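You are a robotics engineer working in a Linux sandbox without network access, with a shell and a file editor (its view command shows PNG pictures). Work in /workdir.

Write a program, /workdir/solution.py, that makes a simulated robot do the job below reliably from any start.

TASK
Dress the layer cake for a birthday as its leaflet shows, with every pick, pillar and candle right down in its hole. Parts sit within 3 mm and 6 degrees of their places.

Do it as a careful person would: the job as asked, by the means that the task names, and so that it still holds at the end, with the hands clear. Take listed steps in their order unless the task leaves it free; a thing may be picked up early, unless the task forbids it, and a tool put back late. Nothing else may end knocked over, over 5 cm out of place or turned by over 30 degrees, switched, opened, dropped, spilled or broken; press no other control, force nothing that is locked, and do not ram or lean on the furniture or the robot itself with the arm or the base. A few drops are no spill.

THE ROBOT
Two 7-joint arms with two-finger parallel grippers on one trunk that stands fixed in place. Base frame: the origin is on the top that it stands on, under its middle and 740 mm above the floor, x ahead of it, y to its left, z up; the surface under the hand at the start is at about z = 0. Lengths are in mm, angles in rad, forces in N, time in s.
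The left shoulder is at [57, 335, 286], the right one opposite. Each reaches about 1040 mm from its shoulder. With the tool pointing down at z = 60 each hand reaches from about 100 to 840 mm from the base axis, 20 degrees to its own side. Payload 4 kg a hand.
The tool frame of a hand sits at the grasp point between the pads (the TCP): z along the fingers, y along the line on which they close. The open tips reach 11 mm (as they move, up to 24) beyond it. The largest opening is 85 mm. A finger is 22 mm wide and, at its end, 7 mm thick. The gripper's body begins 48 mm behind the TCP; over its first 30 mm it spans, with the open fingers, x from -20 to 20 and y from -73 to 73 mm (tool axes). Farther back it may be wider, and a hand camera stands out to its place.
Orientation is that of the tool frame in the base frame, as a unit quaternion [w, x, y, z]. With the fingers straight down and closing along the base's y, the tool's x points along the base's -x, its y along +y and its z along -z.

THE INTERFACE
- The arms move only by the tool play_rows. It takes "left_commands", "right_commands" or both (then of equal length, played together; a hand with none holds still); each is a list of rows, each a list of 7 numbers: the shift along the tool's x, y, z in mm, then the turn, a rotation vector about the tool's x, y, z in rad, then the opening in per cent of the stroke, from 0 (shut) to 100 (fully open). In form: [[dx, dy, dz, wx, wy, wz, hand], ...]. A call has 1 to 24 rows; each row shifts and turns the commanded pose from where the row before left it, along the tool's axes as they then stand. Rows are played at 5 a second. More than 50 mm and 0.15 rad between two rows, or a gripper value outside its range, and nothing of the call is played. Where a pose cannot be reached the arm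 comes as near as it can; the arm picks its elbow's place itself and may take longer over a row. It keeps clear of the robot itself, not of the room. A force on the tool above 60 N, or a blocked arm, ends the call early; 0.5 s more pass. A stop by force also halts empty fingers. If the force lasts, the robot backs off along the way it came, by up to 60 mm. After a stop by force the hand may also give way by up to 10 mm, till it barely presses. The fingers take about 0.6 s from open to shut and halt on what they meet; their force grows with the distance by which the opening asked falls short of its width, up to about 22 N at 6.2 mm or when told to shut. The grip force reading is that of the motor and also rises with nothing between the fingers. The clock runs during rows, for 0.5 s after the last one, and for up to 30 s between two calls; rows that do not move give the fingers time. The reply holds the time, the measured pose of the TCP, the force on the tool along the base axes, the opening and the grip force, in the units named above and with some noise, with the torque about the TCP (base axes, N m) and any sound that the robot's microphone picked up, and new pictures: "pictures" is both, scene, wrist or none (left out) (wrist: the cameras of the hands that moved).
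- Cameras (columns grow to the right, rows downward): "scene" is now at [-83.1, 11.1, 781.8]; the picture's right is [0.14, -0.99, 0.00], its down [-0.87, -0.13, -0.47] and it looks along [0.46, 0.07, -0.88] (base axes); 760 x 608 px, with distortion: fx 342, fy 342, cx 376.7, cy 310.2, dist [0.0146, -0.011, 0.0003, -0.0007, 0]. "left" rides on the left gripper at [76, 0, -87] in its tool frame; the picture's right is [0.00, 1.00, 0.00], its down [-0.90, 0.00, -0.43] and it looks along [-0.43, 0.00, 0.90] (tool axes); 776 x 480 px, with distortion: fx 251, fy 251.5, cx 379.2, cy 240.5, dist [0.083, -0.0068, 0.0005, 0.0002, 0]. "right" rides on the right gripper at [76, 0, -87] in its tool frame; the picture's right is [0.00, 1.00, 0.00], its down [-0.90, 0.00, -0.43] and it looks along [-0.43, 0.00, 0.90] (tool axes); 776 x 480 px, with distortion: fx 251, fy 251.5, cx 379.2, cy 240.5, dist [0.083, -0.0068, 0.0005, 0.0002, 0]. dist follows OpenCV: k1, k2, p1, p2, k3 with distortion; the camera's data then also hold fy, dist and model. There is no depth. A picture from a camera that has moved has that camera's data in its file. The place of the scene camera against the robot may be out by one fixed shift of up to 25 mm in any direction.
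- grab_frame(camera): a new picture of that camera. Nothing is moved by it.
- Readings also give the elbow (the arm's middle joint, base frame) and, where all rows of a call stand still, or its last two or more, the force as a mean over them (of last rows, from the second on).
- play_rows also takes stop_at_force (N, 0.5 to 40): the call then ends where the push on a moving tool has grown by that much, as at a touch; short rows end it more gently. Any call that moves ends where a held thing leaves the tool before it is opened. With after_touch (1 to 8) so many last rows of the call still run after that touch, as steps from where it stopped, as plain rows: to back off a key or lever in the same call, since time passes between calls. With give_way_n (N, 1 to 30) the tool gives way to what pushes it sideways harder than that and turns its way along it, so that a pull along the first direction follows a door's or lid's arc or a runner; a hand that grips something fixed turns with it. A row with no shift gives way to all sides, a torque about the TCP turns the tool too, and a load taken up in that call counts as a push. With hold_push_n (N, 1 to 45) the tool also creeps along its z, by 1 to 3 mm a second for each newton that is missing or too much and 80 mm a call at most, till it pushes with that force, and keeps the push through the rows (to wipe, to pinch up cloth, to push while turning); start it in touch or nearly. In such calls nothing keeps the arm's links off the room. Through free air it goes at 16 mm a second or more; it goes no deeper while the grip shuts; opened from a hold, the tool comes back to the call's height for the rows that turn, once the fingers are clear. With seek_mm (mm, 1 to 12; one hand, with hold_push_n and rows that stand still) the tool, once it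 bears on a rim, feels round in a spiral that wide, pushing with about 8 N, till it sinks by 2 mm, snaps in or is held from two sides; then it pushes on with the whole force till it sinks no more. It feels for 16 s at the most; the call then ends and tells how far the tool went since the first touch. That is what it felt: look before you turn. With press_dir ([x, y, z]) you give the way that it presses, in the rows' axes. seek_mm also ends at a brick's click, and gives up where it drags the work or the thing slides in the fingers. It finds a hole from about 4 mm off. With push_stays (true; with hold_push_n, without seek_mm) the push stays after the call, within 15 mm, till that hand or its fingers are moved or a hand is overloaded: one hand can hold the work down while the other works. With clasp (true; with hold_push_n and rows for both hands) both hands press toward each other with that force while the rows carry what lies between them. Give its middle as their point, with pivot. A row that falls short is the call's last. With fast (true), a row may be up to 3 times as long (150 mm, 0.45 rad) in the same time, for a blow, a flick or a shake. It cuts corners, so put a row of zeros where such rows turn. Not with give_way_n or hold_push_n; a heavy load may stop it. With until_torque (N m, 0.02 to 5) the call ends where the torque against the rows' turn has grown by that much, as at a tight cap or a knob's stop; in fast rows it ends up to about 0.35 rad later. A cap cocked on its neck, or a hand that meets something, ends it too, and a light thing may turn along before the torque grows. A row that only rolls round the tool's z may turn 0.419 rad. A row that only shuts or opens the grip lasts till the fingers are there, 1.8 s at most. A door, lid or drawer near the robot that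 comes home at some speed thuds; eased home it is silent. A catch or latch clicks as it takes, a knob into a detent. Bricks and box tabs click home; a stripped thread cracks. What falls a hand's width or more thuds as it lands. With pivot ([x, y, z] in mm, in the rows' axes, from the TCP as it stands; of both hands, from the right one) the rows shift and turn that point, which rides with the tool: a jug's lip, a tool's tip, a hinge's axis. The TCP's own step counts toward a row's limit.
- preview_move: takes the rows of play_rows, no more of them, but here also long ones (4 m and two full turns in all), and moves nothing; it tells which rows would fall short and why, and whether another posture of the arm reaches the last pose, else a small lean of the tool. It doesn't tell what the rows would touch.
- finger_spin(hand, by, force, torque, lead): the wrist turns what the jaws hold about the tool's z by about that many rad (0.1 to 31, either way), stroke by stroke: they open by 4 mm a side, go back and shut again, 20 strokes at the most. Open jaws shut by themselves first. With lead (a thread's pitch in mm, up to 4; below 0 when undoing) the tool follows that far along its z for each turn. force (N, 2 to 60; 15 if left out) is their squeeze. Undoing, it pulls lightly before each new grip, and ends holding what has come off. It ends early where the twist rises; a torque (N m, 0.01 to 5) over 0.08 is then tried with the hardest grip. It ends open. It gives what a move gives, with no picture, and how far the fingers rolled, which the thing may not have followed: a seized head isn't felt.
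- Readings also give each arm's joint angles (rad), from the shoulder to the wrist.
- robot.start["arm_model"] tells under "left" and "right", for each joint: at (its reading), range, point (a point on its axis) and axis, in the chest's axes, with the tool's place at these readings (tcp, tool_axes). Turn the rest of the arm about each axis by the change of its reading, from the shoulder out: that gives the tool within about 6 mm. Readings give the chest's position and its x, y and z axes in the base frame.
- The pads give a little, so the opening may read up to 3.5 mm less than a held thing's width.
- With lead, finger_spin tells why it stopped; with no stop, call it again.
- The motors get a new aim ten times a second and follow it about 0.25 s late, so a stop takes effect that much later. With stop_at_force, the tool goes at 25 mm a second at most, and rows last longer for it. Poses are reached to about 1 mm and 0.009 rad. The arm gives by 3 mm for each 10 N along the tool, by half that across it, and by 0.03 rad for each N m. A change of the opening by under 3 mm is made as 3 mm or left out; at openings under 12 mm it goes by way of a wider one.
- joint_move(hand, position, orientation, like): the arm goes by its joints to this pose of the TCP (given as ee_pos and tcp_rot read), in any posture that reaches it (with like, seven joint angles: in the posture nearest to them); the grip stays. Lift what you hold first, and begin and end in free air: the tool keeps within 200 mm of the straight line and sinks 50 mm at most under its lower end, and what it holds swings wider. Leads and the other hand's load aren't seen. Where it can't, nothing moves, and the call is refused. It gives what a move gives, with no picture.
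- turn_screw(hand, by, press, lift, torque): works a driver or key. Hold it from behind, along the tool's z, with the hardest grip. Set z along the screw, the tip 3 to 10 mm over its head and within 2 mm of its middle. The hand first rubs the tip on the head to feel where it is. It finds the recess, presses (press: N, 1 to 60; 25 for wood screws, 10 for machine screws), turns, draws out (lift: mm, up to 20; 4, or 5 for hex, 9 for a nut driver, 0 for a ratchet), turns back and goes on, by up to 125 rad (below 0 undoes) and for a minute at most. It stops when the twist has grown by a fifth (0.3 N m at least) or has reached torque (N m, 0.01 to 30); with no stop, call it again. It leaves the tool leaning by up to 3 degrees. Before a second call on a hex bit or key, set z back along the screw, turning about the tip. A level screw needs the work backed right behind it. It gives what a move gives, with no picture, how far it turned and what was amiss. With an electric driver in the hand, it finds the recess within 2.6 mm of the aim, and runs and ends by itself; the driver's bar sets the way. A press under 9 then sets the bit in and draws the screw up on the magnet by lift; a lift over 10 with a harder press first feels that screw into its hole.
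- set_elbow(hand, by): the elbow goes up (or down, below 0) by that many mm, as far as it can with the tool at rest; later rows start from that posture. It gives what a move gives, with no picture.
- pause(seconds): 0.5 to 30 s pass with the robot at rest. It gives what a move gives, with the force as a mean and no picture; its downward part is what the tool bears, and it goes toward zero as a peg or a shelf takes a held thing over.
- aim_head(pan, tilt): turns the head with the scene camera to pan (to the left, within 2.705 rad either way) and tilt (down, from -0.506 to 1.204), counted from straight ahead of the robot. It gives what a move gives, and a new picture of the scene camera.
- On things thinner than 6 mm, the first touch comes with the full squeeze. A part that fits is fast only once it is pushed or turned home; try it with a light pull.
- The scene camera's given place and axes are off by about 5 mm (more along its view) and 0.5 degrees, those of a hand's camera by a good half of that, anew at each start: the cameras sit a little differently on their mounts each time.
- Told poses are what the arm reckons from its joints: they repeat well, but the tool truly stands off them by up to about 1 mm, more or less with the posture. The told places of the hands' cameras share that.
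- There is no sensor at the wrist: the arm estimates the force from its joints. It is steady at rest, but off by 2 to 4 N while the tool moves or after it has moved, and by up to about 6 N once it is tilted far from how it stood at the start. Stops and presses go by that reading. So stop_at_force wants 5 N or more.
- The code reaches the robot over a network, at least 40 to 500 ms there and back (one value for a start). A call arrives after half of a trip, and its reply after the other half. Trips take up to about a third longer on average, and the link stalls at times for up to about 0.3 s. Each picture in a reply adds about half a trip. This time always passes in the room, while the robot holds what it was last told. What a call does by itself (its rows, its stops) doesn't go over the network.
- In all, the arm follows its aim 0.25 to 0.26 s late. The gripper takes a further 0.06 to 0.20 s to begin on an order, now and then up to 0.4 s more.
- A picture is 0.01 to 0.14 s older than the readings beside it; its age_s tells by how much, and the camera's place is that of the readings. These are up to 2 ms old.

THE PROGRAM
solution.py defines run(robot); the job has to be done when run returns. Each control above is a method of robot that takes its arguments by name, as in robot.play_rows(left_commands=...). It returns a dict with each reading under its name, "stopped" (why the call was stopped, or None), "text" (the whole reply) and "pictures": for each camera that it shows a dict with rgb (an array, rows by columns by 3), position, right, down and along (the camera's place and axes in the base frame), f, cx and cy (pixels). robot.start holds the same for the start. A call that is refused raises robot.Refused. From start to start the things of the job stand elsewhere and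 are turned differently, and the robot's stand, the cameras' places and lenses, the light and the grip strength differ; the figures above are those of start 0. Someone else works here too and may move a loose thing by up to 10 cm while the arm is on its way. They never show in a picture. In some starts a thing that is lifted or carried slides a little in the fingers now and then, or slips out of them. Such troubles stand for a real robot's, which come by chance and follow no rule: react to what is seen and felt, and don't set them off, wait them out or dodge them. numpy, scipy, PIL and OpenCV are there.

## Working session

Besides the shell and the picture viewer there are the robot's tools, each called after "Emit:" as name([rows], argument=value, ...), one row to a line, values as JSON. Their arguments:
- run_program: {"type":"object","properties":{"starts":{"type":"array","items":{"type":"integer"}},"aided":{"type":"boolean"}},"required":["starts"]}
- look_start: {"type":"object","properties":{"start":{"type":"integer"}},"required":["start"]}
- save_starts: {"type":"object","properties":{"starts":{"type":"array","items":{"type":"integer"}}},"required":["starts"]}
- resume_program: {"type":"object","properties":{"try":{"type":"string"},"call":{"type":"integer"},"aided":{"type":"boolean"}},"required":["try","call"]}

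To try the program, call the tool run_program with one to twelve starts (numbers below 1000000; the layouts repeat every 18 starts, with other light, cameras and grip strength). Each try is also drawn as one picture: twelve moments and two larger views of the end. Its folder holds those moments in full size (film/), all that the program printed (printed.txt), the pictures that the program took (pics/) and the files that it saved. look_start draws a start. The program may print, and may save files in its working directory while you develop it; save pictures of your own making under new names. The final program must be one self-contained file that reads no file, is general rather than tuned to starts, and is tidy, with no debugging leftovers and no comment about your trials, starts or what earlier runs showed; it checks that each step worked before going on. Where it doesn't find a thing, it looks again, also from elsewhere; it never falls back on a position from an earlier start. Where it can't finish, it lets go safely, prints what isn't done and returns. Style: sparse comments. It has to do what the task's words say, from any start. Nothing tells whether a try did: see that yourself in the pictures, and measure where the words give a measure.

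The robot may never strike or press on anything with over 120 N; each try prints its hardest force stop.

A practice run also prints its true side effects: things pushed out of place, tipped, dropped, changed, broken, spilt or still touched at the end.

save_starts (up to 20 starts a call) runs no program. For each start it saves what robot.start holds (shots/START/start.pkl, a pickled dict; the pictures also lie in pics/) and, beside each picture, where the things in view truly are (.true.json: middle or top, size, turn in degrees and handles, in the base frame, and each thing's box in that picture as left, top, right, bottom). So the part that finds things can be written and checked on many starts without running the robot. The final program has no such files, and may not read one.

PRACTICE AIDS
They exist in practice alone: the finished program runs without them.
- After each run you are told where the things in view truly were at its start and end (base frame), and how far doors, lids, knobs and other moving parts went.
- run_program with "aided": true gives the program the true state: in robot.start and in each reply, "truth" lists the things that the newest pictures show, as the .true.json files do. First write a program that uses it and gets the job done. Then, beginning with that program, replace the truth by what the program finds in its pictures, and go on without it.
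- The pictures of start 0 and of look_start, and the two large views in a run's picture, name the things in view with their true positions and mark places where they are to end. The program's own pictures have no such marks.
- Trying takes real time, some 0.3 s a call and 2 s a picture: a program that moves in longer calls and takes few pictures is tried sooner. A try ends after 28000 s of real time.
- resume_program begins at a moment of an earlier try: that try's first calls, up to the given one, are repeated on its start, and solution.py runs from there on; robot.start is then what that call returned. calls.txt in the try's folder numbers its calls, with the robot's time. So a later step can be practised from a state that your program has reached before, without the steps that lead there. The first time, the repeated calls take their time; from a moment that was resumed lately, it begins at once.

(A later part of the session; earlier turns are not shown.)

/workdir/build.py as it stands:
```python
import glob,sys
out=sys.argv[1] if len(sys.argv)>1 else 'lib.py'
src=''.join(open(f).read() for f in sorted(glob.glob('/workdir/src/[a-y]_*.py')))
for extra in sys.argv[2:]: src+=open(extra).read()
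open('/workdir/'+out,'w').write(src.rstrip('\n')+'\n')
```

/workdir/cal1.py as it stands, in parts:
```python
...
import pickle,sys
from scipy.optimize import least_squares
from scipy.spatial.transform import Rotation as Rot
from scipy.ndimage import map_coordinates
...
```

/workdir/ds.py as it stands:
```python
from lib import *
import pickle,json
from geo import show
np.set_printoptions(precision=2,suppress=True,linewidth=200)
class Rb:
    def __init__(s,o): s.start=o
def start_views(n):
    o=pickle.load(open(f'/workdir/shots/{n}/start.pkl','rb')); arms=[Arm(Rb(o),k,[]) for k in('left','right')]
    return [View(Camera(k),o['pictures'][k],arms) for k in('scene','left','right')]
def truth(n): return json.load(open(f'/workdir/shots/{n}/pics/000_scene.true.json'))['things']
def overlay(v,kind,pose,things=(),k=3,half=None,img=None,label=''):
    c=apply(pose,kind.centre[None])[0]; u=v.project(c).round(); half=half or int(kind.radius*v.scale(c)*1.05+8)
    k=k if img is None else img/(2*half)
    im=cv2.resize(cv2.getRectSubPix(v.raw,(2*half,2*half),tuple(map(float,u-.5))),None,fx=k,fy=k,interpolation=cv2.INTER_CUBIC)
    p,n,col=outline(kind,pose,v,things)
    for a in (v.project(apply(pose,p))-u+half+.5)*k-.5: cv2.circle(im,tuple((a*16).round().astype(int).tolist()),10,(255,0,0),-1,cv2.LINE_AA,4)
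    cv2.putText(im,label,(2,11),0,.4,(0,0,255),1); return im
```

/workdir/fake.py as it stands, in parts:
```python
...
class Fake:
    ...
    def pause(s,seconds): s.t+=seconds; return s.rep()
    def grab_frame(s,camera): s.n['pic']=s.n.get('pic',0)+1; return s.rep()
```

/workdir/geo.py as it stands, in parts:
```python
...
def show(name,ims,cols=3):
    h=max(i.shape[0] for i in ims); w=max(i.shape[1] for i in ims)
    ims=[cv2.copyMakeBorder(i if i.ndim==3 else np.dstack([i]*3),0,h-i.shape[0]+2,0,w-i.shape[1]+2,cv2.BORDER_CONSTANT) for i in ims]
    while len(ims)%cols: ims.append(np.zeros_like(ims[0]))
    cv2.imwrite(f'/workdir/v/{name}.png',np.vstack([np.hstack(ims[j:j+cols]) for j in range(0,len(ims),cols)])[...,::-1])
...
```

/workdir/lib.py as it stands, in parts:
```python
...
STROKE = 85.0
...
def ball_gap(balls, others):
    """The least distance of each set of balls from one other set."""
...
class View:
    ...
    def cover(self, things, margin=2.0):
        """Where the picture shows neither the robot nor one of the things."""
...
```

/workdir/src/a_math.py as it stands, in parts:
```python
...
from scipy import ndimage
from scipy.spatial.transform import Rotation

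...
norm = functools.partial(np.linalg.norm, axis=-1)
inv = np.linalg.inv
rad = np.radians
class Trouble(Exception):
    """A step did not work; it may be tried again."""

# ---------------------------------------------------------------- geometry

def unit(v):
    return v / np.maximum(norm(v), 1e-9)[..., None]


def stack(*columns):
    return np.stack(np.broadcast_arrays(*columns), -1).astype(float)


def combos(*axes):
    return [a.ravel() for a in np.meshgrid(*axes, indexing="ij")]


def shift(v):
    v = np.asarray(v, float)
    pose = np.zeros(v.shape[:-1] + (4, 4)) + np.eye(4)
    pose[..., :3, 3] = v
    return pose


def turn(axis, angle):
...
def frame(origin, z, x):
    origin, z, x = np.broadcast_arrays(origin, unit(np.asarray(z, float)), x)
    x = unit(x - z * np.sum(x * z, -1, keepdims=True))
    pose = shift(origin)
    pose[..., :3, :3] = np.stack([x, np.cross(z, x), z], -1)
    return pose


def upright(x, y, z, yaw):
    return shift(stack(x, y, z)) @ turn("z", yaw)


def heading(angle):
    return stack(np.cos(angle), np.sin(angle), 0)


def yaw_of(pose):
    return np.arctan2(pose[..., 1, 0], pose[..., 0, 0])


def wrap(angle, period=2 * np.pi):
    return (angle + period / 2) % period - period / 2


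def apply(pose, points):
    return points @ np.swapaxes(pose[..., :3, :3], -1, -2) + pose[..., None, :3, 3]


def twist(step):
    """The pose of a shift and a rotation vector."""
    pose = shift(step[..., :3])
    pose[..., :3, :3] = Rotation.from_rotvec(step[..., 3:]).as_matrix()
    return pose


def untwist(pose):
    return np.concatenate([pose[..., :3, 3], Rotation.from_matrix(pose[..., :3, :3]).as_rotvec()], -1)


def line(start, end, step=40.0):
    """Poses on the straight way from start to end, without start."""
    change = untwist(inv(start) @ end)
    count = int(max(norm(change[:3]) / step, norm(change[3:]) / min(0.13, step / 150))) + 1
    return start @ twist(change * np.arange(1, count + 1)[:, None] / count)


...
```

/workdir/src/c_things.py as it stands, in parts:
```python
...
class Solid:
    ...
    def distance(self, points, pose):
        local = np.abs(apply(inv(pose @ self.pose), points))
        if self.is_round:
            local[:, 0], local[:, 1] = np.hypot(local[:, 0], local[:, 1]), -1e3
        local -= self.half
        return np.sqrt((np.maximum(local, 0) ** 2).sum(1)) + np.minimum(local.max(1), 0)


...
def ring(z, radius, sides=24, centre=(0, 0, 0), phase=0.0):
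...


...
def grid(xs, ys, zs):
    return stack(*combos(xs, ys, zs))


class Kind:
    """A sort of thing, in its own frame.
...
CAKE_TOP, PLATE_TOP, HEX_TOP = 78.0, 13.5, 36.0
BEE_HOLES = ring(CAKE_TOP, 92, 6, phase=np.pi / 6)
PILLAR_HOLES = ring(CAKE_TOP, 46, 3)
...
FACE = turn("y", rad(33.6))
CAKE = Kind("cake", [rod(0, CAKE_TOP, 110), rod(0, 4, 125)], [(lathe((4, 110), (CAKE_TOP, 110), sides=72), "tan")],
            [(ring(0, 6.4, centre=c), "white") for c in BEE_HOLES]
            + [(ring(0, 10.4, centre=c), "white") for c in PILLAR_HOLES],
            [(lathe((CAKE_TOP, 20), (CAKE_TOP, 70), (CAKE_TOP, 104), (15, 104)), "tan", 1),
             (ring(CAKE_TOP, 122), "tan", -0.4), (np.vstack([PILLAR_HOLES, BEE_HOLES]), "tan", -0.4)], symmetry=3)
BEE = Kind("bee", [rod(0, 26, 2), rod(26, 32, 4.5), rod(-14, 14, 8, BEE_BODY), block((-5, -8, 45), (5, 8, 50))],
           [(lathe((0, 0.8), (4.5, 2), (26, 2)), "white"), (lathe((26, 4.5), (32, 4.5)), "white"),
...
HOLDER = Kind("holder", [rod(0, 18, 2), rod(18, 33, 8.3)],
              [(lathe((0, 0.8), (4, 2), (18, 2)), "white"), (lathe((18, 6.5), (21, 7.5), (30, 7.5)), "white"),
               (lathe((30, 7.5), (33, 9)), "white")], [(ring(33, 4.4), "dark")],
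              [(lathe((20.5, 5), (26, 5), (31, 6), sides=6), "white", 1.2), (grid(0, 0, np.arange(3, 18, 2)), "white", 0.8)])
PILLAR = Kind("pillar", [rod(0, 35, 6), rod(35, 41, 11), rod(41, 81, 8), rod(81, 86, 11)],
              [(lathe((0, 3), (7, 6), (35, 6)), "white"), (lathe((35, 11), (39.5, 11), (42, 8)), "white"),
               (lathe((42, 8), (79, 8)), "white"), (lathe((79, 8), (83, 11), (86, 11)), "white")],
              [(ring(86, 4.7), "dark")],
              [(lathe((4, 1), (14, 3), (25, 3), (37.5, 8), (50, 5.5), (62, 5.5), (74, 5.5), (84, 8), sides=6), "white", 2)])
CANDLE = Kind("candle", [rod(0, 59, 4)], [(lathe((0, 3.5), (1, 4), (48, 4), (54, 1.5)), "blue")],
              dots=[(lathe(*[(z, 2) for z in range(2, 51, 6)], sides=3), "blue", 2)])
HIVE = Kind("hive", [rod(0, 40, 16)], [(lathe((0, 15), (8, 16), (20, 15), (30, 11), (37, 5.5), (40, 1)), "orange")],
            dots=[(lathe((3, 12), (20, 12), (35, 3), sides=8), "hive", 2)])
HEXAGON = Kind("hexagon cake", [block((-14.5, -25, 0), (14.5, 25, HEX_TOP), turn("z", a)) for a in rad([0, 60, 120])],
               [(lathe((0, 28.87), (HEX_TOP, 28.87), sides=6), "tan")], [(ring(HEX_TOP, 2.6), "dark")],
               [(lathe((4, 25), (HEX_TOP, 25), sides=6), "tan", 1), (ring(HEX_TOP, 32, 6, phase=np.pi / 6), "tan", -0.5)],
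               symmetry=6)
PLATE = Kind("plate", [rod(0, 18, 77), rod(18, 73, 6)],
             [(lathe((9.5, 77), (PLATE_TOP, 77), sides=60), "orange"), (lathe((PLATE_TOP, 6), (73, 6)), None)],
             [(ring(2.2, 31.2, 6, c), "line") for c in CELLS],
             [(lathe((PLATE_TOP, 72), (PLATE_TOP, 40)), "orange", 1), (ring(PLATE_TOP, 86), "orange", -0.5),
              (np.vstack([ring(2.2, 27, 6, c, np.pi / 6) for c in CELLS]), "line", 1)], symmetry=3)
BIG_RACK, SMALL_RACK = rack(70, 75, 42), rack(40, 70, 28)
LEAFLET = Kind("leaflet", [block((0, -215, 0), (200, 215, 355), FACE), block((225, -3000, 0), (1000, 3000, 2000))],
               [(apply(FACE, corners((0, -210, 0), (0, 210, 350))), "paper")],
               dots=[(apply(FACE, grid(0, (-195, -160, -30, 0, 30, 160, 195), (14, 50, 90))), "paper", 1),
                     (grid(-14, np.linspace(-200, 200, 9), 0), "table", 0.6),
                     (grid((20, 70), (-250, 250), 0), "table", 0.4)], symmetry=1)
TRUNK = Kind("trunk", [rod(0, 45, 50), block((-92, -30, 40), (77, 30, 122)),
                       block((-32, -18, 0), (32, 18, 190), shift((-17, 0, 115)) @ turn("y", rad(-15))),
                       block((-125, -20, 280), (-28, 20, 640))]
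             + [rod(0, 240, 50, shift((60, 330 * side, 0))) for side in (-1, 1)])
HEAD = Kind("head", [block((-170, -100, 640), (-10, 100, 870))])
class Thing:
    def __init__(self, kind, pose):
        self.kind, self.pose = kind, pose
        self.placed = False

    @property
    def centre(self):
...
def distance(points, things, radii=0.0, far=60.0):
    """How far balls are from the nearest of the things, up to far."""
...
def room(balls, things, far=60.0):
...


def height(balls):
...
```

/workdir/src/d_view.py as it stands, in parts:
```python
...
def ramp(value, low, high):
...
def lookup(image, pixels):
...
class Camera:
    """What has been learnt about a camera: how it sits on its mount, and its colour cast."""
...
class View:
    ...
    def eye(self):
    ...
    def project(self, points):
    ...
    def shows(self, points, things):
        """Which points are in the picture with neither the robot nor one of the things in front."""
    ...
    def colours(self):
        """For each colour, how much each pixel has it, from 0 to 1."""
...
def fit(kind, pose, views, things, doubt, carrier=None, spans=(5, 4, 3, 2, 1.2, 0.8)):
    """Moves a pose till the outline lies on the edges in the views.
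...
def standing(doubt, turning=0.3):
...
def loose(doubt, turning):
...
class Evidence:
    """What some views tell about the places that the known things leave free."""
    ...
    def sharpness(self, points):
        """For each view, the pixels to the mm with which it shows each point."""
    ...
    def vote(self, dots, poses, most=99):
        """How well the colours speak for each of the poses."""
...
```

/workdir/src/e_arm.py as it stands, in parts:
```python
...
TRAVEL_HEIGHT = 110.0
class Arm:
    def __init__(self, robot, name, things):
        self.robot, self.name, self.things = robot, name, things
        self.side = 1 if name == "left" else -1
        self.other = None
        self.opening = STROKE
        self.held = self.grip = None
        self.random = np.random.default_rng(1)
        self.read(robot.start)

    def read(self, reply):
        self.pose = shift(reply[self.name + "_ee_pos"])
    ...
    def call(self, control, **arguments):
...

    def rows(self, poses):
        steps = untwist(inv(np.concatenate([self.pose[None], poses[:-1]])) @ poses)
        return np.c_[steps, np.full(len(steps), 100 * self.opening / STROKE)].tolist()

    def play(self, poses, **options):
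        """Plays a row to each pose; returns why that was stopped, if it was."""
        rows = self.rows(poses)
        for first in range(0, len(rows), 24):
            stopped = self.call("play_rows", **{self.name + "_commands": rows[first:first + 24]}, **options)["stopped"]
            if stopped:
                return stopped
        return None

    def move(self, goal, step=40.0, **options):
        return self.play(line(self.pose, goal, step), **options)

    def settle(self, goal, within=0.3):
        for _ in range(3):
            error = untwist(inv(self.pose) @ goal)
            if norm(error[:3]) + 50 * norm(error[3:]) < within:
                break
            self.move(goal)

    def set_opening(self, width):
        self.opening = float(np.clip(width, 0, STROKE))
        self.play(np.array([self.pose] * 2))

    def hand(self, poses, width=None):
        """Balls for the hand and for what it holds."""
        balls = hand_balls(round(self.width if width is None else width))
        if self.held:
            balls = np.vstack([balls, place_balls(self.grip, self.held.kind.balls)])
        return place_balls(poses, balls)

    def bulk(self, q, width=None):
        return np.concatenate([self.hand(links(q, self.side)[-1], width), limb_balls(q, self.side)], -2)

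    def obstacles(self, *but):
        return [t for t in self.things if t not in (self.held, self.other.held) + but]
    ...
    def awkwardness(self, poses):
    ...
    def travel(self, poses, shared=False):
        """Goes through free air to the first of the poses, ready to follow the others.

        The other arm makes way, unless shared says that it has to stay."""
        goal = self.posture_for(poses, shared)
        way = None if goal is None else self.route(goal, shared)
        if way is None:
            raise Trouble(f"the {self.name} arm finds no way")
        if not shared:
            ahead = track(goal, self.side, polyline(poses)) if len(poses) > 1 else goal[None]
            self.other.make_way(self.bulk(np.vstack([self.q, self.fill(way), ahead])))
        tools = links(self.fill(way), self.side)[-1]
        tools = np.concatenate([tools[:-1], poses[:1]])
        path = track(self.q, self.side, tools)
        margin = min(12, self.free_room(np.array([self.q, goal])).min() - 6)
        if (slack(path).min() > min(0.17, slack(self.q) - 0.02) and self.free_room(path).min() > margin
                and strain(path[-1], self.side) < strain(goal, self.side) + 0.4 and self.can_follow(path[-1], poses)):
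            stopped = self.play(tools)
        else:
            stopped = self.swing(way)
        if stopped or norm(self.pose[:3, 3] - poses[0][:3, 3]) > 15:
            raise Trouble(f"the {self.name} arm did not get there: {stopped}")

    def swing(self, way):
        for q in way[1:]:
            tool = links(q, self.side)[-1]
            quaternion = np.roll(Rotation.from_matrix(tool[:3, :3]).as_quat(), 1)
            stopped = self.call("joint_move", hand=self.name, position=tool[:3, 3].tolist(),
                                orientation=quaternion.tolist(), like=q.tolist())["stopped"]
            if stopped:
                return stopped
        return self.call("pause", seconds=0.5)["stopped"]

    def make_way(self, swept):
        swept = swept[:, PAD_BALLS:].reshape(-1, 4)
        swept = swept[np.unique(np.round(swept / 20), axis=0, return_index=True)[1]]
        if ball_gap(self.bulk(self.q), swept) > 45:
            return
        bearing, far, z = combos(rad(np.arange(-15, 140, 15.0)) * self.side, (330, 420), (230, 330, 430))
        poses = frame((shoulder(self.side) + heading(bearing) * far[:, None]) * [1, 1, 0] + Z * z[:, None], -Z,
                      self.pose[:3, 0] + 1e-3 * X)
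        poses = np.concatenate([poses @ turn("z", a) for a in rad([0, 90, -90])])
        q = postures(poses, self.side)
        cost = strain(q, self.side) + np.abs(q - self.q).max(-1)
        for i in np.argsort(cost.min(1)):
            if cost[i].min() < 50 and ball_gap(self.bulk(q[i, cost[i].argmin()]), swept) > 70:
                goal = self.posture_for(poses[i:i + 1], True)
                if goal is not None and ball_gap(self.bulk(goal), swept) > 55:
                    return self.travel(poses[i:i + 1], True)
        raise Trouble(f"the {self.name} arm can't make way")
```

View /workdir/v/a.png

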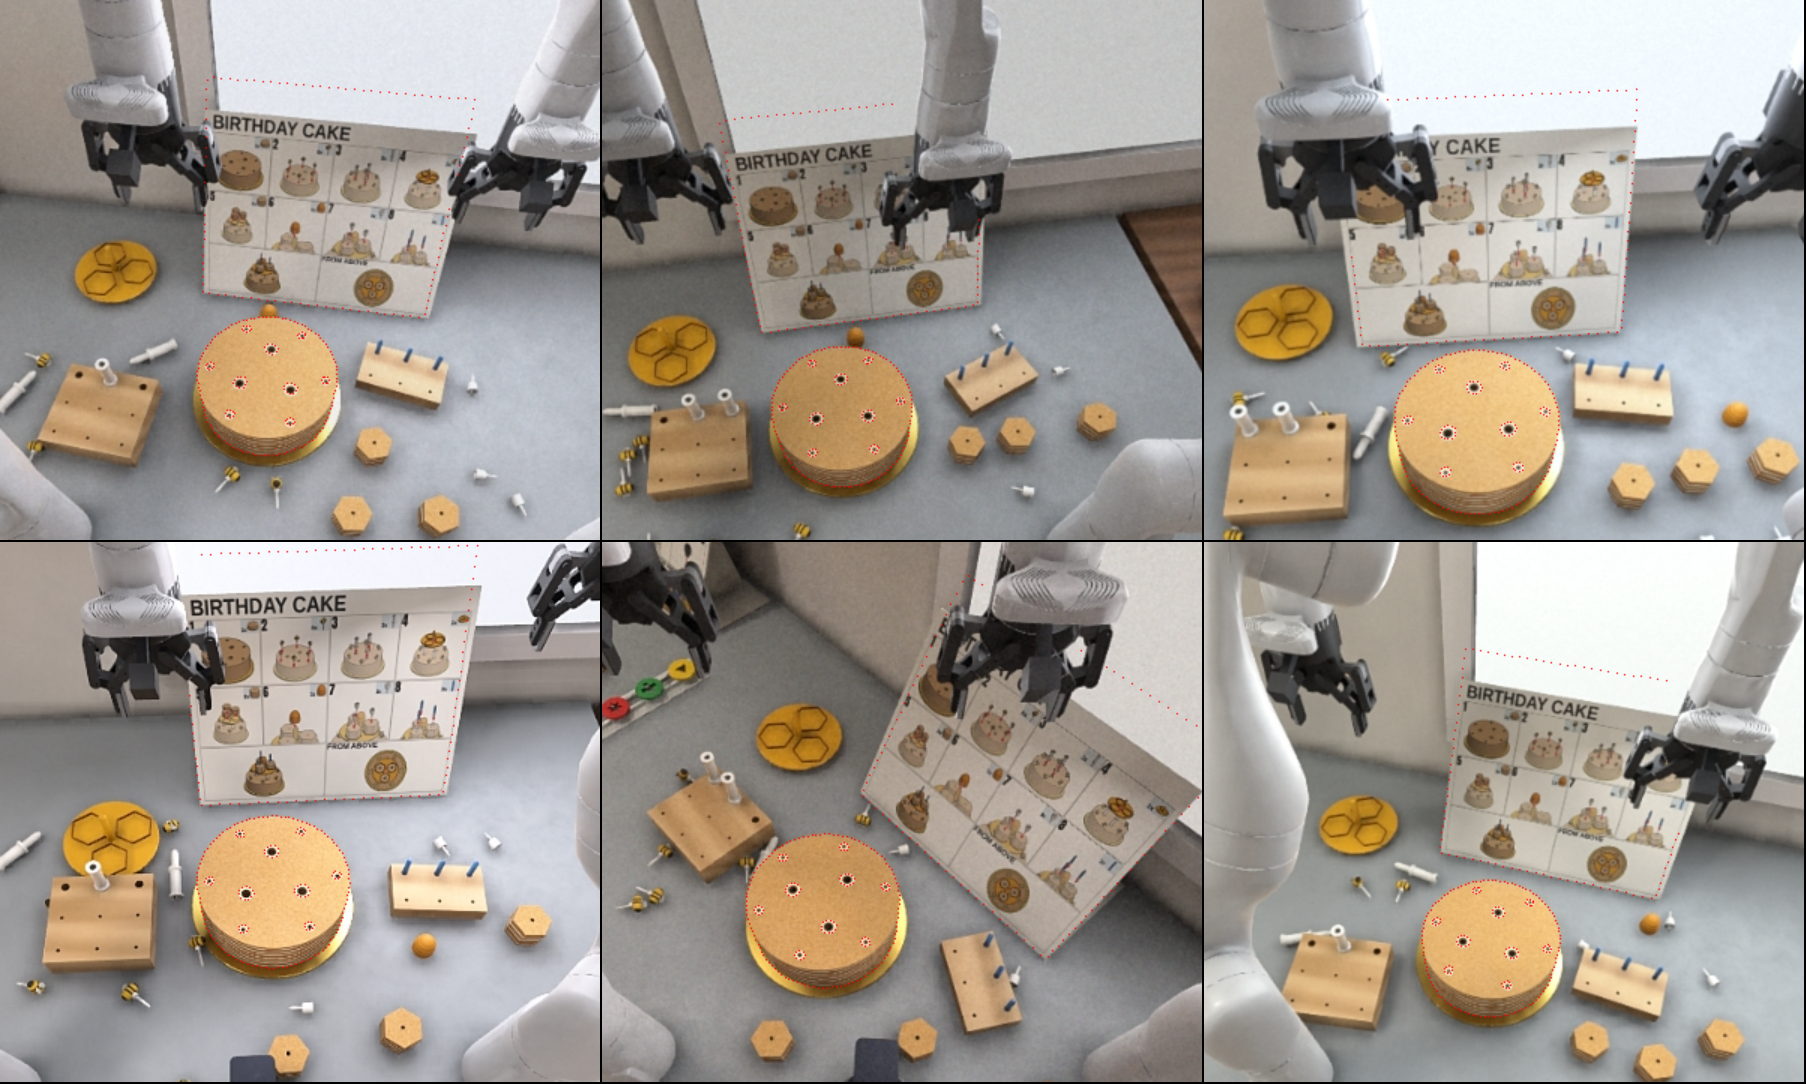

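```bash
cd /workdir/src && python - <<'EOF'
s=open('c_things.py').read()
s=s.replace("(200, 215, 355), FACE","(200, 215, 300), FACE").replace("(0, 210, 350)","(0, 210, 297)")
s=s.replace('''(grid((20, 70), (-250, 250), 0), "table", 0.4)]''','''(apply(FACE, grid(0, (-228, 228), (14, 50, 90))), "table", 0.6)]''')
s=s.replace('''(grid(-14, np.linspace(-200, 200, 9), 0), "table", 0.6)''','''(grid(-16, np.linspace(-200, 200, 9), 0), "table", 0.6)''')
s=s.replace('''        self.placed = False
''','''        self.placed = False
        self.views = []
''')
open('c_things.py','w').write(s)
s=open('d_view.py').read()
s=s.rstrip('\n')+'''

    def spots(self, colour, radius, level, floor):
        """The middles of patches of a colour at some height over the floor's points, best first."""
        points = floor.points + level * Z
        weights = self.sharpness(points) ** 2
        total = sum(w * lookup(view.colours[colour], view.project(points)) for w, view in zip(weights, self.views))
        share = floor.picture(total / (weights.sum(0) + 0.02))
        share = cv2.GaussianBlur(share, (0, 0), 0.6 * radius / floor.step)
        peaks = (share == ndimage.maximum_filter(share, int(2 * radius / floor.step) + 1))[floor.inside]
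        share = share[floor.inside]
        peaks = np.flatnonzero(peaks & (share > 0.13))
        return points[peaks[np.argsort(-share[peaks])]]


class Floor:
    """A grid over a level surface on which things may lie."""
    step = 3.0

    def __init__(self, level, holds):
        cells = stack(*np.meshgrid(np.arange(-260, 760, self.step), np.arange(-720, 720, self.step)), level)
        self.level, self.inside = level, holds(cells)
        self.points = cells[self.inside]

    def picture(self, values):
        image = np.zeros(self.inside.shape, np.float32)
        image[self.inside] = values
        return image


# For each kind: the colour, radius and own place of the patch by which it is spotted,
# how far off that may be, and the tilts and rolls in which it can rest.
SPOTTING = {
    PLATE: ("orange", 70, PLATE_TOP, 21, [(0, 0)]),
    BIG_RACK: ("tan", 65, 42, 36, [(0, 0)]),
    SMALL_RACK: ("tan", 42, 28, 36, [(0, 0)]),
    HEXAGON: ("tan", 24, HEX_TOP, 12, [(0, 0)]),
    HIVE: ("hive", 14, 18, 6, [(0, 0)]),
    BEE: ("bee", 9, 39, 6, [(90, 90), (79, 90), (100, 90), (70, 0), (90, 0), (90, 45), (90, -45), (135, 90), (135, 0),
                            (155, 90), (180, 0)]),
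    PILLAR: ("white", 10, 55, 30, [(90, 0)]),
    HOLDER: ("white", 7, 25, 6, [(90, 0), (76, 0), (105, 0), (180, 0)]),
    CANDLE: ("blue", 6, 25, 18, [(90, 0)]),
}


def resting_poses(kind, level):
    """The ways a thing can rest on a surface, with its spotted patch above the origin."""
    _, _, spot, _, rests = SPOTTING[kind]
    poses = []
    for tilt, roll in rests:
        period = 360 if tilt % 180 else 360 / (kind.symmetry or 360)
        lying = turn("y", rad(tilt)) @ turn("z", rad(roll)) @ shift(-spot * Z)
        lowest = min(apply(lying, solid.skin)[:, 2].min() for solid in kind.solids)
        poses.append(turn("z", rad(np.arange(0, period, min(15, 350 / kind.radius)))) @ shift((level - lowest) * Z) @ lying)
    return np.concatenate(poses)


def usual_doubt(kind, pose, doubt):
    return standing(doubt) if len(SPOTTING[kind][4]) == 1 and pose[2, 2] > 0.99 else loose(doubt, doubt / 20)


def identify(kind, place, level, evidence, things):
    """The best pose of a kind of thing at a spotted patch, and its merit."""
    window = SPOTTING[kind][3]
    steps = np.linspace(-window, window, min(2 * window // 3 + 1, 13))
    poses = (shift(grid(steps, steps, 0) + place * [1, 1, 0])[:, None] @ resting_poses(kind, level)).reshape(-1, 4, 4)
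    votes = evidence.vote(kind.dots, poses, 3)
    sharp = evidence.sharpness(place + ring(0, SPOTTING[kind][1], 8)).mean(1)
    views = [evidence.views[i] for i in np.argsort(-sharp)[:4] if sharp[i] > 0.1]
    best = (0, None)
    for _ in range(3):
        pose = poses[votes.argmax()]
        if votes.max() < 0.05 or not views:
            break
        votes[norm(poses[:, :3, 2] - pose[:3, 2]) < 0.5] = -1
        pose, match, count = fit(kind, pose, views, things, usual_doubt(kind, pose, 4))
        merit = (match + evidence.vote(kind.dots, pose[None], 3)[0]) / 2 * count / (count + 15)
        best = max(best, (merit, pose), key=lambda pair: pair[0])
    return best


def find_ring(view, centre, radius):
    """The pixel at the middle of the white ring round a hole near centre, or None."""
    steps = np.arange(-66, 67) / 3
    across = stack(*np.meshgrid(steps, steps), 0)
    patch = lookup(view.rgb, view.project(centre + across)) @ np.float32([-0.3, 0, 1])
    trim = 66 - int(3 * radius + 6)
    far = norm(across[trim:-trim, trim:-trim])
    match = cv2.matchTemplate(patch, ((far < radius) & (far > radius - 3.3)).astype(np.float32), cv2.TM_CCOEFF_NORMED)
    _, quality, _, corner = cv2.minMaxLoc(match)
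    centre = centre + np.append(np.subtract(corner, trim) / 3, 0)
    spokes = ring(0, 1, 48)
    for span in (2.5, 1.5):
        radii = radius + np.linspace(-span, span, 31)
        blue = lookup(view.rgb, view.project(centre + spokes[:, None] * radii[:, None]))[..., 2]
        fall = np.maximum(-np.gradient(blue, axis=1), 0) ** 3 + 1e-9
        edge = fall @ radii / fall.sum(1)
        circle = least_squares(lambda c: spokes[:, :2] @ c[:2] + c[2] - edge, [0, 0, radius], loss="soft_l1", f_scale=0.1)
        centre, radius = centre + np.append(circle.x[:2], 0), circle.x[2]
    return view.project(centre) if quality > 0.5 and np.abs(circle.fun).mean() < 0.25 else None


def rings_in(view, cake, things):
    """Pairs of a hole's place on the cake and the pixel where it shows."""
    pairs = []
    for holes, radius in ((PILLAR_HOLES, 10.4), (BEE_HOLES, 6.4)):
        for hole, centre in zip(holes, apply(cake, holes)):
            if unit(view.eye - centre)[2] > 0.55 and view.shows(centre + ring(0, radius + 3, 8), things).all():
                pixel = find_ring(view, centre, radius)
                if pixel is not None:
                    pairs.append((hole, pixel))
    return pairs


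def calibrate(camera, views, cake, things, doubt):
    """Finds how a camera sits, and with it the cake; doubt is that of both. Returns the cake's pose."""
    for _ in range(2):
        sights = [(view, *map(np.array, zip(*pairs))) for view in views if (pairs := rings_in(view, cake, things))]
        if sum(len(holes) for _, holes, _ in sights) < 3 * len(views):
            raise Trouble(f"the {camera.name} camera does not show the cake's holes")

        def misfit(change):
            camera.mount = twist(change[:6])
            errors = [(view.project(apply(cake @ twist(change[6:]), holes)) - pixels).ravel() / 0.3
                      for view, holes, pixels in sights]
            return np.concatenate(errors + [change / doubt])

        change = least_squares(misfit, np.zeros(12), x_scale=doubt, loss="soft_l1").x
        misfit(change)
        cake = cake @ twist(change[6:])
    return cake


'''
open('d_view.py','w').write(s)
s=open('a_math.py').read()
s=s.replace("from scipy.spatial","from scipy.optimize import least_squares\nfrom scipy.spatial")
open('a_math.py','w').write(s)

s=open('e_arm.py').read()
s=s.replace('''        self.read(robot.start)
''','''        self.read(robot.start)
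        self.aim = self.pose
''')
a=s.index("    def rows(self"); b=s.index("    def hand(self")
s=s[:a]+'''    def rows(self, poses):
        """The rows through the poses. They count from the last aim, unless the arm is far off that."""
        error = untwist(inv(self.aim) @ self.pose)
        if norm(error[:3]) > 3 or norm(error[3:]) > 0.02:
            self.aim = self.pose
        steps = untwist(inv(np.concatenate([self.aim[None], poses[:-1]])) @ poses)
        self.aim = poses[-1]
        return np.c_[steps, np.full(len(steps), 100 * self.opening / STROKE)].tolist()

    def play(self, poses, **options):
        """Plays a row to each pose; returns why that was stopped, if it was."""
        rows = self.rows(poses)
        for first in range(0, len(rows), 24):
            stopped = self.call("play_rows", **{self.name + "_commands": rows[first:first + 24]}, **options)["stopped"]
            if stopped:
                self.aim = self.pose
                return stopped
        return None

    def move(self, goal, step=40.0, **options):
        return self.play(line(self.pose, goal, step), **options)

    def settle(self, goal):
        """Moves to a nearby goal and takes out what the tool then stands off it."""
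        self.move(goal, 20)
        error = goal[:3, 3] - self.pose[:3, 3]
        if norm(error) > 0.8:
            self.move(shift(error) @ self.aim)
            self.aim = goal

    def stay(self):
        return [0.0] * 6 + [100 * self.opening / STROKE]

    def set_opening(self, width):
        self.opening = float(np.clip(width, 0, STROKE))
        self.call("play_rows", **{self.name + "_commands": [self.stay()] * 2})

'''+s[b:]
s=s.replace('''            if stopped:
                return stopped
        return self.call("pause"''','''            self.aim = tool
            if stopped:
                return stopped
        return self.call("pause"''')
open('e_arm.py','w').write(s)
EOF
cat > g_survey.py <<'EOF'
# ---------------------------------------------------------------- knowing the table

COUNTS = {PLATE: 1, BIG_RACK: 1, SMALL_RACK: 1, HEXAGON: 3, HIVE: 1, BEE: 6, PILLAR: 3, HOLDER: 3, CANDLE: 3}
RACK_SEATS = {PILLAR: (BIG_RACK, grid((-52, 52), (-55, 0, 55), 7)), CANDLE: (SMALL_RACK, grid((-24, 24), (-50, 0, 50), 6))}
CAMERA_IN_HAND = frame(np.array([76.4, 0, -86.7]), (-0.4305, 0, 0.9025), Y)


class Survey:
    def __init__(self, robot):
        self.robot = robot
        self.things = [Thing(TRUNK, np.eye(4)), Thing(HEAD, np.eye(4))]
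        self.arms = [Arm(robot, name, self.things) for name in ("left", "right")]
        self.arms[0].other, self.arms[1].other = self.arms[::-1]
        self.cameras = {name: Camera(name) for name in ("scene", "left", "right")}
        self.views = [View(camera, robot.start["pictures"][name], self.arms) for name, camera in self.cameras.items()]
        self.cake = self.leaflet = self.table = None

    def all(self, kind):
        return [thing for thing in self.things if thing.kind is kind]

    def around(self, *but):
        """The things that may hide others."""
        return [thing for thing in self.things if thing.kind is not HEAD and thing not in but]

    def add(self, kind, pose):
        self.things.append(Thing(kind, pose))
        return self.things[-1]

    def snap(self, *arms):
        reply = arms[0].call("play_rows", pictures="wrist", **{arm.name + "_commands": [arm.stay()] for arm in arms})
        views = [View(self.cameras[arm.name], reply["pictures"][arm.name], self.arms) for arm in arms]
        self.views += views
        return views

    def overview(self):
        self.views.append(View(self.cameras["scene"], self.robot.grab_frame(camera="scene")["pictures"]["scene"], self.arms))
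        return self.views[-1]

    def look(self, points, far=230, arms=None, slant=20, apart=(), but=(), roll=None):
        """Takes a picture aimed at the first point that shows as many of the points as may be.

        It looks from about slant degrees off the vertical, and from elsewhere than the views in apart."""
        target = points[0]
        lean, bearing, reach = combos(rad([4, 17, 30, 43]), rad(np.arange(0, 360, 30.0)), far * np.array([1, 1.2, 1.45]))
        back = heading(bearing) * np.sin(lean)[:, None] + Z * np.cos(lean)[:, None]
        eyes = target + back * reach[:, None]
        probes = points[:, None] + unit(eyes[:, None] - points)[:, :, None] * np.geomspace(4, 200, 14)[:, None]
        seen = (distance(probes, self.around(*but), far=3.0) > 1).all(-1)
        cost = np.abs(lean - rad(slant)) + 3 * (reach / far - 1) + 3 * ~seen[:, 0]
        for view in apart:
            cost += 6 * np.maximum(0.5 - norm(back - unit(view.eye - target)), 0)
        rolls = rad(np.arange(0, 360, 30.0))
        cameras = frame(eyes[:, None], -back[:, None], heading(rolls)) @ turn("x", -0.36)
        local = apply(inv(cameras), points)
        framed = (np.abs(local[..., 0]) < 1.1 * local[..., 2]) & (np.abs(local[..., 1] + 0.35 * local[..., 2]) < 0.45 * local[..., 2])
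        cost = cost[:, None] - 5 * (framed & seen[:, None]).mean(-1)
        if roll is not None:
            cost = cost + 2 * np.abs(wrap(rolls - roll))
        poses, cost = (cameras @ inv(CAMERA_IN_HAND)).reshape(-1, 4, 4), cost.ravel()
        options = []
        for arm in arms or [arm for arm in self.arms if not arm.held]:
            hand = arm.hand(poses)
            free = np.flatnonzero((height(hand) > TRAVEL_HEIGHT - 10) & (room(hand[:, ::2], arm.obstacles()) > 20))
            options += [(total, arm.name, i) for total, i in zip(cost[free] + 0.6 * arm.awkwardness(poses[free]), free)]
        for total, name, i in sorted(options)[:40]:
            arm = self.arms[name == "right"]
            if total < 20 and arm.try_travel(poses[i:i + 1]):
                return self.snap(arm)[0]
        raise Trouble("there is no place to look from")

    def find_cake(self, view):
        """The cake's pose as one view from above tells it, the height included."""
        evidence = Evidence([view], self.around(self.cake))
        poses = upright(*combos(np.arange(100, 650, 10.0), np.arange(-450, 450, 10.0), 0, 0))
        pose = poses[evidence.vote(CAKE.dots[:2], poses).argmax()]
        doubt = np.array([20, 20, 20, 0.002, 0.002, 0.3])
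        pose = fit(CAKE_SHAPE, pose, [view], self.around(self.cake), doubt, spans=(12, 8, 6, 4, 3))[0]
        fits = [fit(CAKE, pose @ turn("z", yaw), [view], self.around(self.cake), doubt / 4)
                for yaw in rad(np.arange(0, 120, 5.0))]
        return max(fits, key=lambda found: found[1] + len(rings_in(view, found[0], [])) / 9 * (found[1] > 0.45))[:2]

    def find_leaflet(self, views):
        things = self.around(self.leaflet)
        yaw, ahead, aside = combos(rad(np.arange(-84, 85, 4.0)), np.arange(120, 420, 10.0), np.arange(-300, 301, 12.0))
        poses = shift(self.cake.pose[:3, 3]) @ turn("z", yaw) @ shift(stack(ahead, aside, 0))
        votes = Evidence(views, things).vote(LEAFLET.dots, poses, 3)
        return fit(LEAFLET, poses[votes.argmax()], views, things, standing(20), spans=(16, 12, 8, 6, 4, 3))[0], votes.max()

    def shift_scene_camera(self, view, by):
        self.cameras["scene"].mount = shift(by @ view.told[:3, :3]) @ self.cameras["scene"].mount

    def get_bearings(self):
        """Finds the cake and the leaflet, and calibrates all cameras on the cake's holes."""
        scene = self.views[0]
        pose, match = self.find_cake(scene)
        self.shift_scene_camera(scene, -pose[2, 3] * Z)
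        self.cake = self.add(CAKE, shift(-pose[2, 3] * Z) @ pose)
        self.leaflet = self.add(LEAFLET, self.find_leaflet([scene])[0] @ shift(-15 * X))
        first = self.cake.pose
        for arm in self.arms:
            self.calibrate_hand(arm)
        self.shift_scene_camera(scene, self.cake.pose[:3, 3] - first[:3, 3])
        calibrate(scene.camera, [scene], self.cake.pose, [], np.r_[loose(25, 0.006), loose(0.01, 1e-4)])
        scene.camera.doubt = 4.0
        self.leaflet.pose = self.find_leaflet(self.views)[0]
        self.table = Floor(0, lambda cells: (distance(cells + 5 * Z, self.around()) > -6) & (norm(cells) < 760)
                           & (np.abs(apply(inv(self.leaflet.pose), cells)[..., 1]) < 640))

    def calibrate_hand(self, arm):
        views = []
        for far, slant, roll in ((210, 5, 0), (160, 30, 60), (170, 30, 120), (160, 17, -30), (170, 30, -75)):
            top = apply(self.cake.pose, np.vstack([CAKE_TOP * Z, BEE_HOLES]))
            views.append(self.look(top, far, [arm], slant, views, roll=rad(-90 - roll * arm.side + 180)))
            if len(views) == 1:
                steps = np.arange(-30, 31, 2.0)
                poses = self.cake.pose @ upright(*combos(steps, steps, 0, rad([0, 60])))
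                self.cake.pose = poses[Evidence(views, []).vote(CAKE.dots, poses).argmax()]
        doubt = np.r_[loose(4, 0.007), 20, 20, 0.3, 0.002, 0.002, 0.2]
        cake = calibrate(self.cameras[arm.name], views, self.cake.pose, [], doubt)
        self.cake.pose = upright(cake[0, 3], cake[1, 3], 0, yaw_of(cake))
        self.cameras[arm.name].doubt = 0.7

    def unseen(self, views):
        """The free places on the table that none of the views shows well."""
        points = self.table.points[::7] + 8 * Z
        points = points[distance(points, self.around()) > 5]
        return points[Evidence(views, self.around()).sharpness(points).max(0) < 0.5]

    def explore(self, views, tried):
        """Looks at the most promising place that the views leave out."""
        points = self.unseen(views)
        things = [thing.centre for thing in self.around() if thing.kind is not LEAFLET]
        weight = 1 / (1 + (norm(points[:, None] - np.array(things)).min(1) / 200) ** 4) / (1 + (norm(points) / 600) ** 6)
        for place in tried:
            weight *= ramp(norm(points - place), 20, 80)
        random = np.random.default_rng(len(tried))
        points = points[random.choice(len(points), 400, p=weight / weight.sum())]
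        crowd = (norm(points[:, None] - points) < 150).sum(1)
        tried.append(points[crowd.argmax()])
        return self.look(np.vstack([tried[-1], points[:150]]), 300, slant=10)


EOF
python - <<'EOF'
s=open('e_arm.py').read()
s=s.replace('''    def swing(self''','''    def try_travel(self, poses, shared=False):
        try:
            self.travel(poses, shared)
        except NoWay:
            return False
        return True

    def swing(self''').replace('''Trouble(f"the {self.name} arm finds no way")''','''NoWay(f"the {self.name} arm finds no way")''').replace('''Trouble(f"the {self.name} arm can't make way")''','''NoWay(f"the {self.name} arm can't make way")''')
s=s.replace('''                if goal is not None and ball_gap(self.bulk(goal), swept) > 55:
                    return self.travel(poses[i:i + 1], True)''','''                if goal is not None and ball_gap(self.bulk(goal), swept) > 55 and self.try_travel(poses[i:i + 1], True):
                    return''')
open('e_arm.py','w').write(s)
s=open('a_math.py').read()
s=s.replace('''

# ---------------------------------------------------------------- geometry''','''

class NoWay(Trouble):
    """A move was not begun, since no safe way was found."""


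# ---------------------------------------------------------------- geometry''')
open('a_math.py','w').write(s)
s=open('c_things.py').read()
s=s.replace('''BEE = Kind(''','''CAKE_SHAPE = Kind("cake", CAKE.solids, CAKE.hulls)
BEE = Kind(''')
open('c_things.py','w').write(s)
EOF
cd /workdir; python build.py; python - <<'EOF'
from ds import *
import time,fake
for n in range(18):
    S=Survey(fake.Fake(n)); T=truth(n); t0=time.time(); scene=S.views[0]
    p,m=S.find_cake(scene); S.shift_scene_camera(scene,-p[2,3]*Z); S.cake=S.add(CAKE,shift(-p[2,3]*Z)@p); l,v=S.find_leaflet([scene])
    print(n,p[:3,3]-np.array(T[0]['centre'])*[1,1,0],f'yaw {wrap(np.degrees(yaw_of(p))-T[0]["yaw"]-90,120):.1f} {m:.2f}','leaf',(inv(l)@p)[:2,3],f'{np.degrees(yaw_of(l)):.1f} {v:.2f} t {time.time()-t0:.1f}')
EOF
```

```text
0 [7.27 9.74 8.84] yaw -1.2 0.64 leaf [-204.78   71.66] -0.1 0.90 t 2.0
1 [-0.24 12.81  8.22] yaw -0.7 0.63 leaf [-188.18   58.22] 0.0 1.00 t 2.0
2 [  2.69 -11.67  11.34] yaw -1.6 0.61 leaf [-163.29   62.2 ] 0.0 0.76 t 1.9
3 [-14.97 -12.2   -0.91] yaw 0.6 0.65 leaf [-213.02   84.35] 1.0 0.87 t 2.0
4 [ 7.31 11.38 -3.6 ] yaw -1.7 0.64 leaf [-190.3   77.2] 0.3 0.90 t 1.9
5 [11.79  4.88  5.7 ] yaw -0.3 0.68 leaf [-197.52   68.58] -0.3 0.99 t 1.9
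6 [13.45 -8.08 10.14] yaw 1.7 0.63 leaf [-183.86   34.43] -0.1 0.76 t 2.0
7 [-1.37  8.26 13.39] yaw 2.1 0.68 leaf [-174.78  138.18] 4.6 0.92 t 2.0
8 [-4.55 -6.17  2.56] yaw 0.4 0.66 leaf [-203.65   69.32] 0.7 0.99 t 2.0
9 [4.19 6.64 3.32] yaw 1.0 0.68 leaf [-191.27  100.61] 0.4 0.99 t 1.8
10 [-3.93  1.62  1.48] yaw 0.2 0.65 leaf [-200.15   64.99] -0.5 0.97 t 2.0
11 [-10.58   5.27  12.92] yaw -0.4 0.58 leaf [-205.01   54.31] 0.8 0.75 t 1.9
12 [-1.86  2.21  8.78] yaw 0.1 0.69 leaf [-199.72   60.14] -44.5 0.97 t 2.0
13 [-2.83  2.78  9.22] yaw 0.6 0.62 leaf [-160.58  146.15] 2.9 0.88 t 1.9
14 [7.01 6.   1.17] yaw -0.3 0.61 leaf [-197.04   50.41] 0.5 0.94 t 1.9
15 [15.83 -1.05  5.48] yaw -5.4 0.53 leaf [-202.82   61.06] -0.1 0.93 t 1.9
16 [-5.26 -3.25  3.8 ] yaw 1.1 0.68 leaf [-199.     63.13] 0.1 1.00 t 2.0
17 [-1.98 -4.85  0.74] yaw -1.4 0.66 leaf [-178.77  103.21] 0.6 0.96 t 1.9
```

```bash
cd /workdir; python - <<'EOF'
s=open('src/g_survey.py').read()
s=s.replace("((210, 5, 0), (160, 30, 60), (170, 30, 120), (160, 17, -30), (170, 30, -75))","((220, 5, 0), (160, 30, 60), (170, 30, 120), (160, 17, 180), (170, 30, 240))").replace("roll=rad(-90 - roll * arm.side + 180)","roll=rad(90 + roll * arm.side)")
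open('src/g_survey.py','w').write(s)
EOF
cat > xlog.py <<'EOF'
import pickle,time,traceback
np.set_printoptions(precision=2,suppress=True,linewidth=200)
def dump(S,name='views.pkl'):
    vs=[dict({k:v for k,v in vars(w).items() if k not in('rgb','colours','camera')},camera=w.camera.name) for w in S.views]
    pickle.dump(dict(views=vs,cams={k:vars(c) for k,c in S.cameras.items()},things=[(next(k for k,v in globals().items() if v is t.kind),t.pose) for t in S.things]),open(name,'wb'))
EOF
cat > x2.py <<'EOF'
def run(robot):
    S=Survey(robot); t0=time.time()
    try:
        S.get_bearings()
        print('cake',S.cake.pose[:3,3],np.degrees(yaw_of(S.cake.pose)),'t',round(time.time()-t0),robot.pause(seconds=.5)['time'])
        for c in S.cameras.values(): print(c.name,untwist(c.mount)*[1,1,1,1e3,1e3,1e3])
        tried=[]
        for i in range(9):
            S.explore(S.views[3:],tried)
            if i%3==2: S.overview()
        print('t',round(time.time()-t0),robot.pause(seconds=.5)['time'],round(time.process_time()))
    except Exception: print(traceback.format_exc()[-600:])
    dump(S)
EOF
python build.py solution.py xlog.py x2.py; python build.py
```

```text
(no output)
```

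Emit:
run_program(starts=[1,12])

```text
start 1: the program ran to its end; ended at 205 s after 64 calls; force stops 0; side effects: none; picture: runs/010_start1/film.png
truly, at the start (base frame, mm): layer cake middle [343.0, 59.0, 39.0], turned -90.0 degrees; cake pillar middle [359.0, 384.0, 50.0], turned -82.0 degrees; cake pillar middle [367.0, 330.0, 50.0], turned -82.0 degrees; cake pillar middle [374.0, 275.0, 50.0], turned -82.0 degrees; honeycomb plate middle [521.0, 365.0, 37.0], turned -105.0 degrees; hexagon cake middle [237.0, -147.0, 18.0], turned -99.0 degrees; candle holder middle [410.0, -271.0, 8.0], turned 107.0 degrees; birthday candle middle [379.0, -146.0, 36.0], turned -89.0 degrees; hexagon cake middle [342.0, -331.0, 18.0], turned -171.0 degrees; candle holder middle [206.0, -287.0, 8.0], turned -90.0 degrees; birthday candle middle [380.0, -196.0, 36.0], turned -89.0 degrees; hexagon cake middle [105.0, -216.0, 18.0], turned -115.0 degrees; candle holder middle [502.0, -65.0, 8.0], turned -33.0 degrees; birthday candle middle [381.0, -246.0, 36.0], turned -89.0 degrees; sugar bee middle [148.0, 249.0, 19.0], turned 34.0 degrees; sugar bee middle [98.0, -53.0, 8.0], turned -54.0 degrees
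truly, at the end (base frame, mm): layer cake middle [343.0, 59.0, 39.0], turned -90.0 degrees; cake pillar middle [359.0, 384.0, 50.0], turned -82.0 degrees; cake pillar middle [367.0, 330.0, 50.0], turned -82.0 degrees; cake pillar middle [374.0, 275.0, 50.0], turned -82.0 degrees; honeycomb plate middle [521.0, 365.0, 37.0], turned -105.0 degrees; hexagon cake middle [237.0, -147.0, 18.0], turned -99.0 degrees; candle holder middle [410.0, -271.0, 8.0], turned 107.0 degrees; birthday candle middle [379.0, -146.0, 36.0], turned -89.0 degrees; hexagon cake middle [342.0, -331.0, 18.0], turned -171.0 degrees; candle holder middle [206.0, -287.0, 8.0], turned -90.0 degrees; birthday candle middle [380.0, -196.0, 36.0], turned -89.0 degrees; hexagon cake middle [105.0, -216.0, 18.0], turned -115.0 degrees; candle holder middle [502.0, -65.0, 8.0], turned -33.0 degrees; birthday candle middle [381.0, -246.0, 36.0], turned -89.0 degrees; sugar bee middle [148.0, 249.0, 19.0], turned 34.0 degrees; sugar bee middle [98.0, -53.0, 8.0], turned -54.0 degrees
cake [341.96  58.24   0.  ] -0.07285114237366377 t 55 79.8
scene [13.46  4.24 19.31 -0.44  1.28 -0.93]
left [ 0.77  0.91 -1.47 -6.28  2.08 -0.54]
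right [-1.17  2.27  1.95  3.16 -0.51  2.11]
t 178 204.8 44

start 12: the program ran to its end; ended at 87 s after 32 calls; force stops 0; side effects: none; picture: runs/010_start12/film.png
truly, at the start (base frame, mm): layer cake middle [279.0, 88.0, 39.0], turned -135.0 degrees; cake pillar middle [514.0, 292.0, 50.0], turned -135.0 degrees; cake pillar middle [475.0, 253.0, 50.0], turned -135.0 degrees; cake pillar middle [382.0, 197.0, 11.0], turned -107.0 degrees; honeycomb plate middle [643.0, 168.0, 37.0], turned -174.0 degrees; hexagon cake middle [83.0, 145.0, 18.0], turned -116.0 degrees; candle holder middle [-113.0, -78.0, 8.0], turned -129.0 degrees; birthday candle middle [242.0, -154.0, 36.0], turned -165.0 degrees; hexagon cake middle [95.0, -54.0, 18.0], turned -159.0 degrees; candle holder middle [411.0, -18.0, 8.0], turned 17.0 degrees; birthday candle middle [194.0, -167.0, 36.0], turned -165.0 degrees; hexagon cake middle [-110.0, 57.0, 18.0], turned 113.0 degrees; candle holder middle [204.0, -199.0, 8.0], turned -115.0 degrees; birthday candle middle [146.0, -180.0, 36.0], turned -165.0 degrees; sugar bee middle [483.0, 39.0, 8.0], turned 75.0 degrees; sugar bee middle [289.0, 401.0, 6.0], turned -169.0 degrees
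truly, at the end (base frame, mm): layer cake middle [279.0, 88.0, 39.0], turned -135.0 degrees; cake pillar middle [514.0, 292.0, 50.0], turned -135.0 degrees; cake pillar middle [475.0, 253.0, 50.0], turned -135.0 degrees; honeycomb plate middle [643.0, 168.0, 37.0], turned -174.0 degrees; hexagon cake middle [83.0, 145.0, 18.0], turned -116.0 degrees; candle holder middle [-113.0, -78.0, 8.0], turned -129.0 degrees; birthday candle middle [242.0, -154.0, 36.0], turned -165.0 degrees; hexagon cake middle [95.0, -54.0, 18.0], turned -159.0 degrees; candle holder middle [411.0, -18.0, 8.0], turned 17.0 degrees; birthday candle middle [194.0, -167.0, 36.0], turned -165.0 degrees; hexagon cake middle [-110.0, 57.0, 18.0], turned 113.0 degrees; candle holder middle [204.0, -199.0, 8.0], turned -115.0 degrees; birthday candle middle [146.0, -180.0, 36.0], turned -165.0 degrees; sugar bee middle [483.0, 39.0, 8.0], turned 75.0 degrees; sugar bee middle [289.0, 401.0, 6.0], turned -169.0 degrees; sugar bee middle [538.0, 346.0, 9.0], turned 71.0 degrees
cake [279.49  87.25   0.  ] 74.87127783622634 t 62 87.4
scene [ 2.79  1.17 17.1  -0.41 -0.15  5.77]
left [ 1.49 -0.39  3.42 -0.07 -1.33 -2.08]
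right [ 0.63 -2.22  2.02  0.29 -4.08  2.46]
Traceback (most recent call last):
  File "solution.py", line 1240, in run
    S.explore(S.views[3:],tried)
    ~~~~~~~~~^^^^^^^^^^^^^^^^^^^
  File "solution.py", line 1224, in explore
    return self.look(np.vstack([tried[-1], points[:150]]), 300, slant=10)
           ~~~~~~~~~^^^^^^^^^^^^^^^^^^^^^^^^^^^^^^^^^^^^^^^^^^^^^^^^^^^^^
  File "solution.py", line 1153, in look
    raise Trouble("there is no place to look from")
<run_path>.Trouble: there is no place to look from
```

```bash
cd /workdir; wc -l src/*; cut -c1-100 runs/010_start1/calls.txt | awk 'NR>1' | tail -42 | awk '{print $1,$2,$3,$4,$5}' | paste - - - | column -t | head -20; cat >> ds.py <<'EOF'
import lib,fake
def load(run,n,name='views.pkl'):
    d=pickle.load(open(f'/workdir/runs/{run}_start{n}/{name}','rb')); S=Survey(fake.Fake(n%18))
    for k,c in d['cams'].items(): vars(S.cameras[k]).update(c)
    S.views=[]
    for w in d['views']:
        v=View.__new__(View); vars(v).update(w); v.camera=S.cameras[w['camera']]; S.views.append(v)
    S.things[:]=[Thing(getattr(lib,k),p) for k,p in d['things']]; S.cake=S.all(CAKE)[0]; S.leaflet=S.all(LEAFLET)[0]
    return S
EOF
python - <<'EOF'
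from ds import *
S=load('010',1)
ims=[]
for v in S.views[3:]:
    im=v.raw.copy(); im[v.cover(S.around())<.5]//=2; ims.append(cv2.resize(im,(466,288),interpolation=cv2.INTER_AREA))
show('a',ims,4)
EOF
```

```text
  107 src/a_math.py
  135 src/b_kin.py
  153 src/c_things.py
  413 src/d_view.py
  206 src/e_arm.py
   70 src/f_plan.py
  142 src/g_survey.py
 1226 totalbash: column: command not found
```

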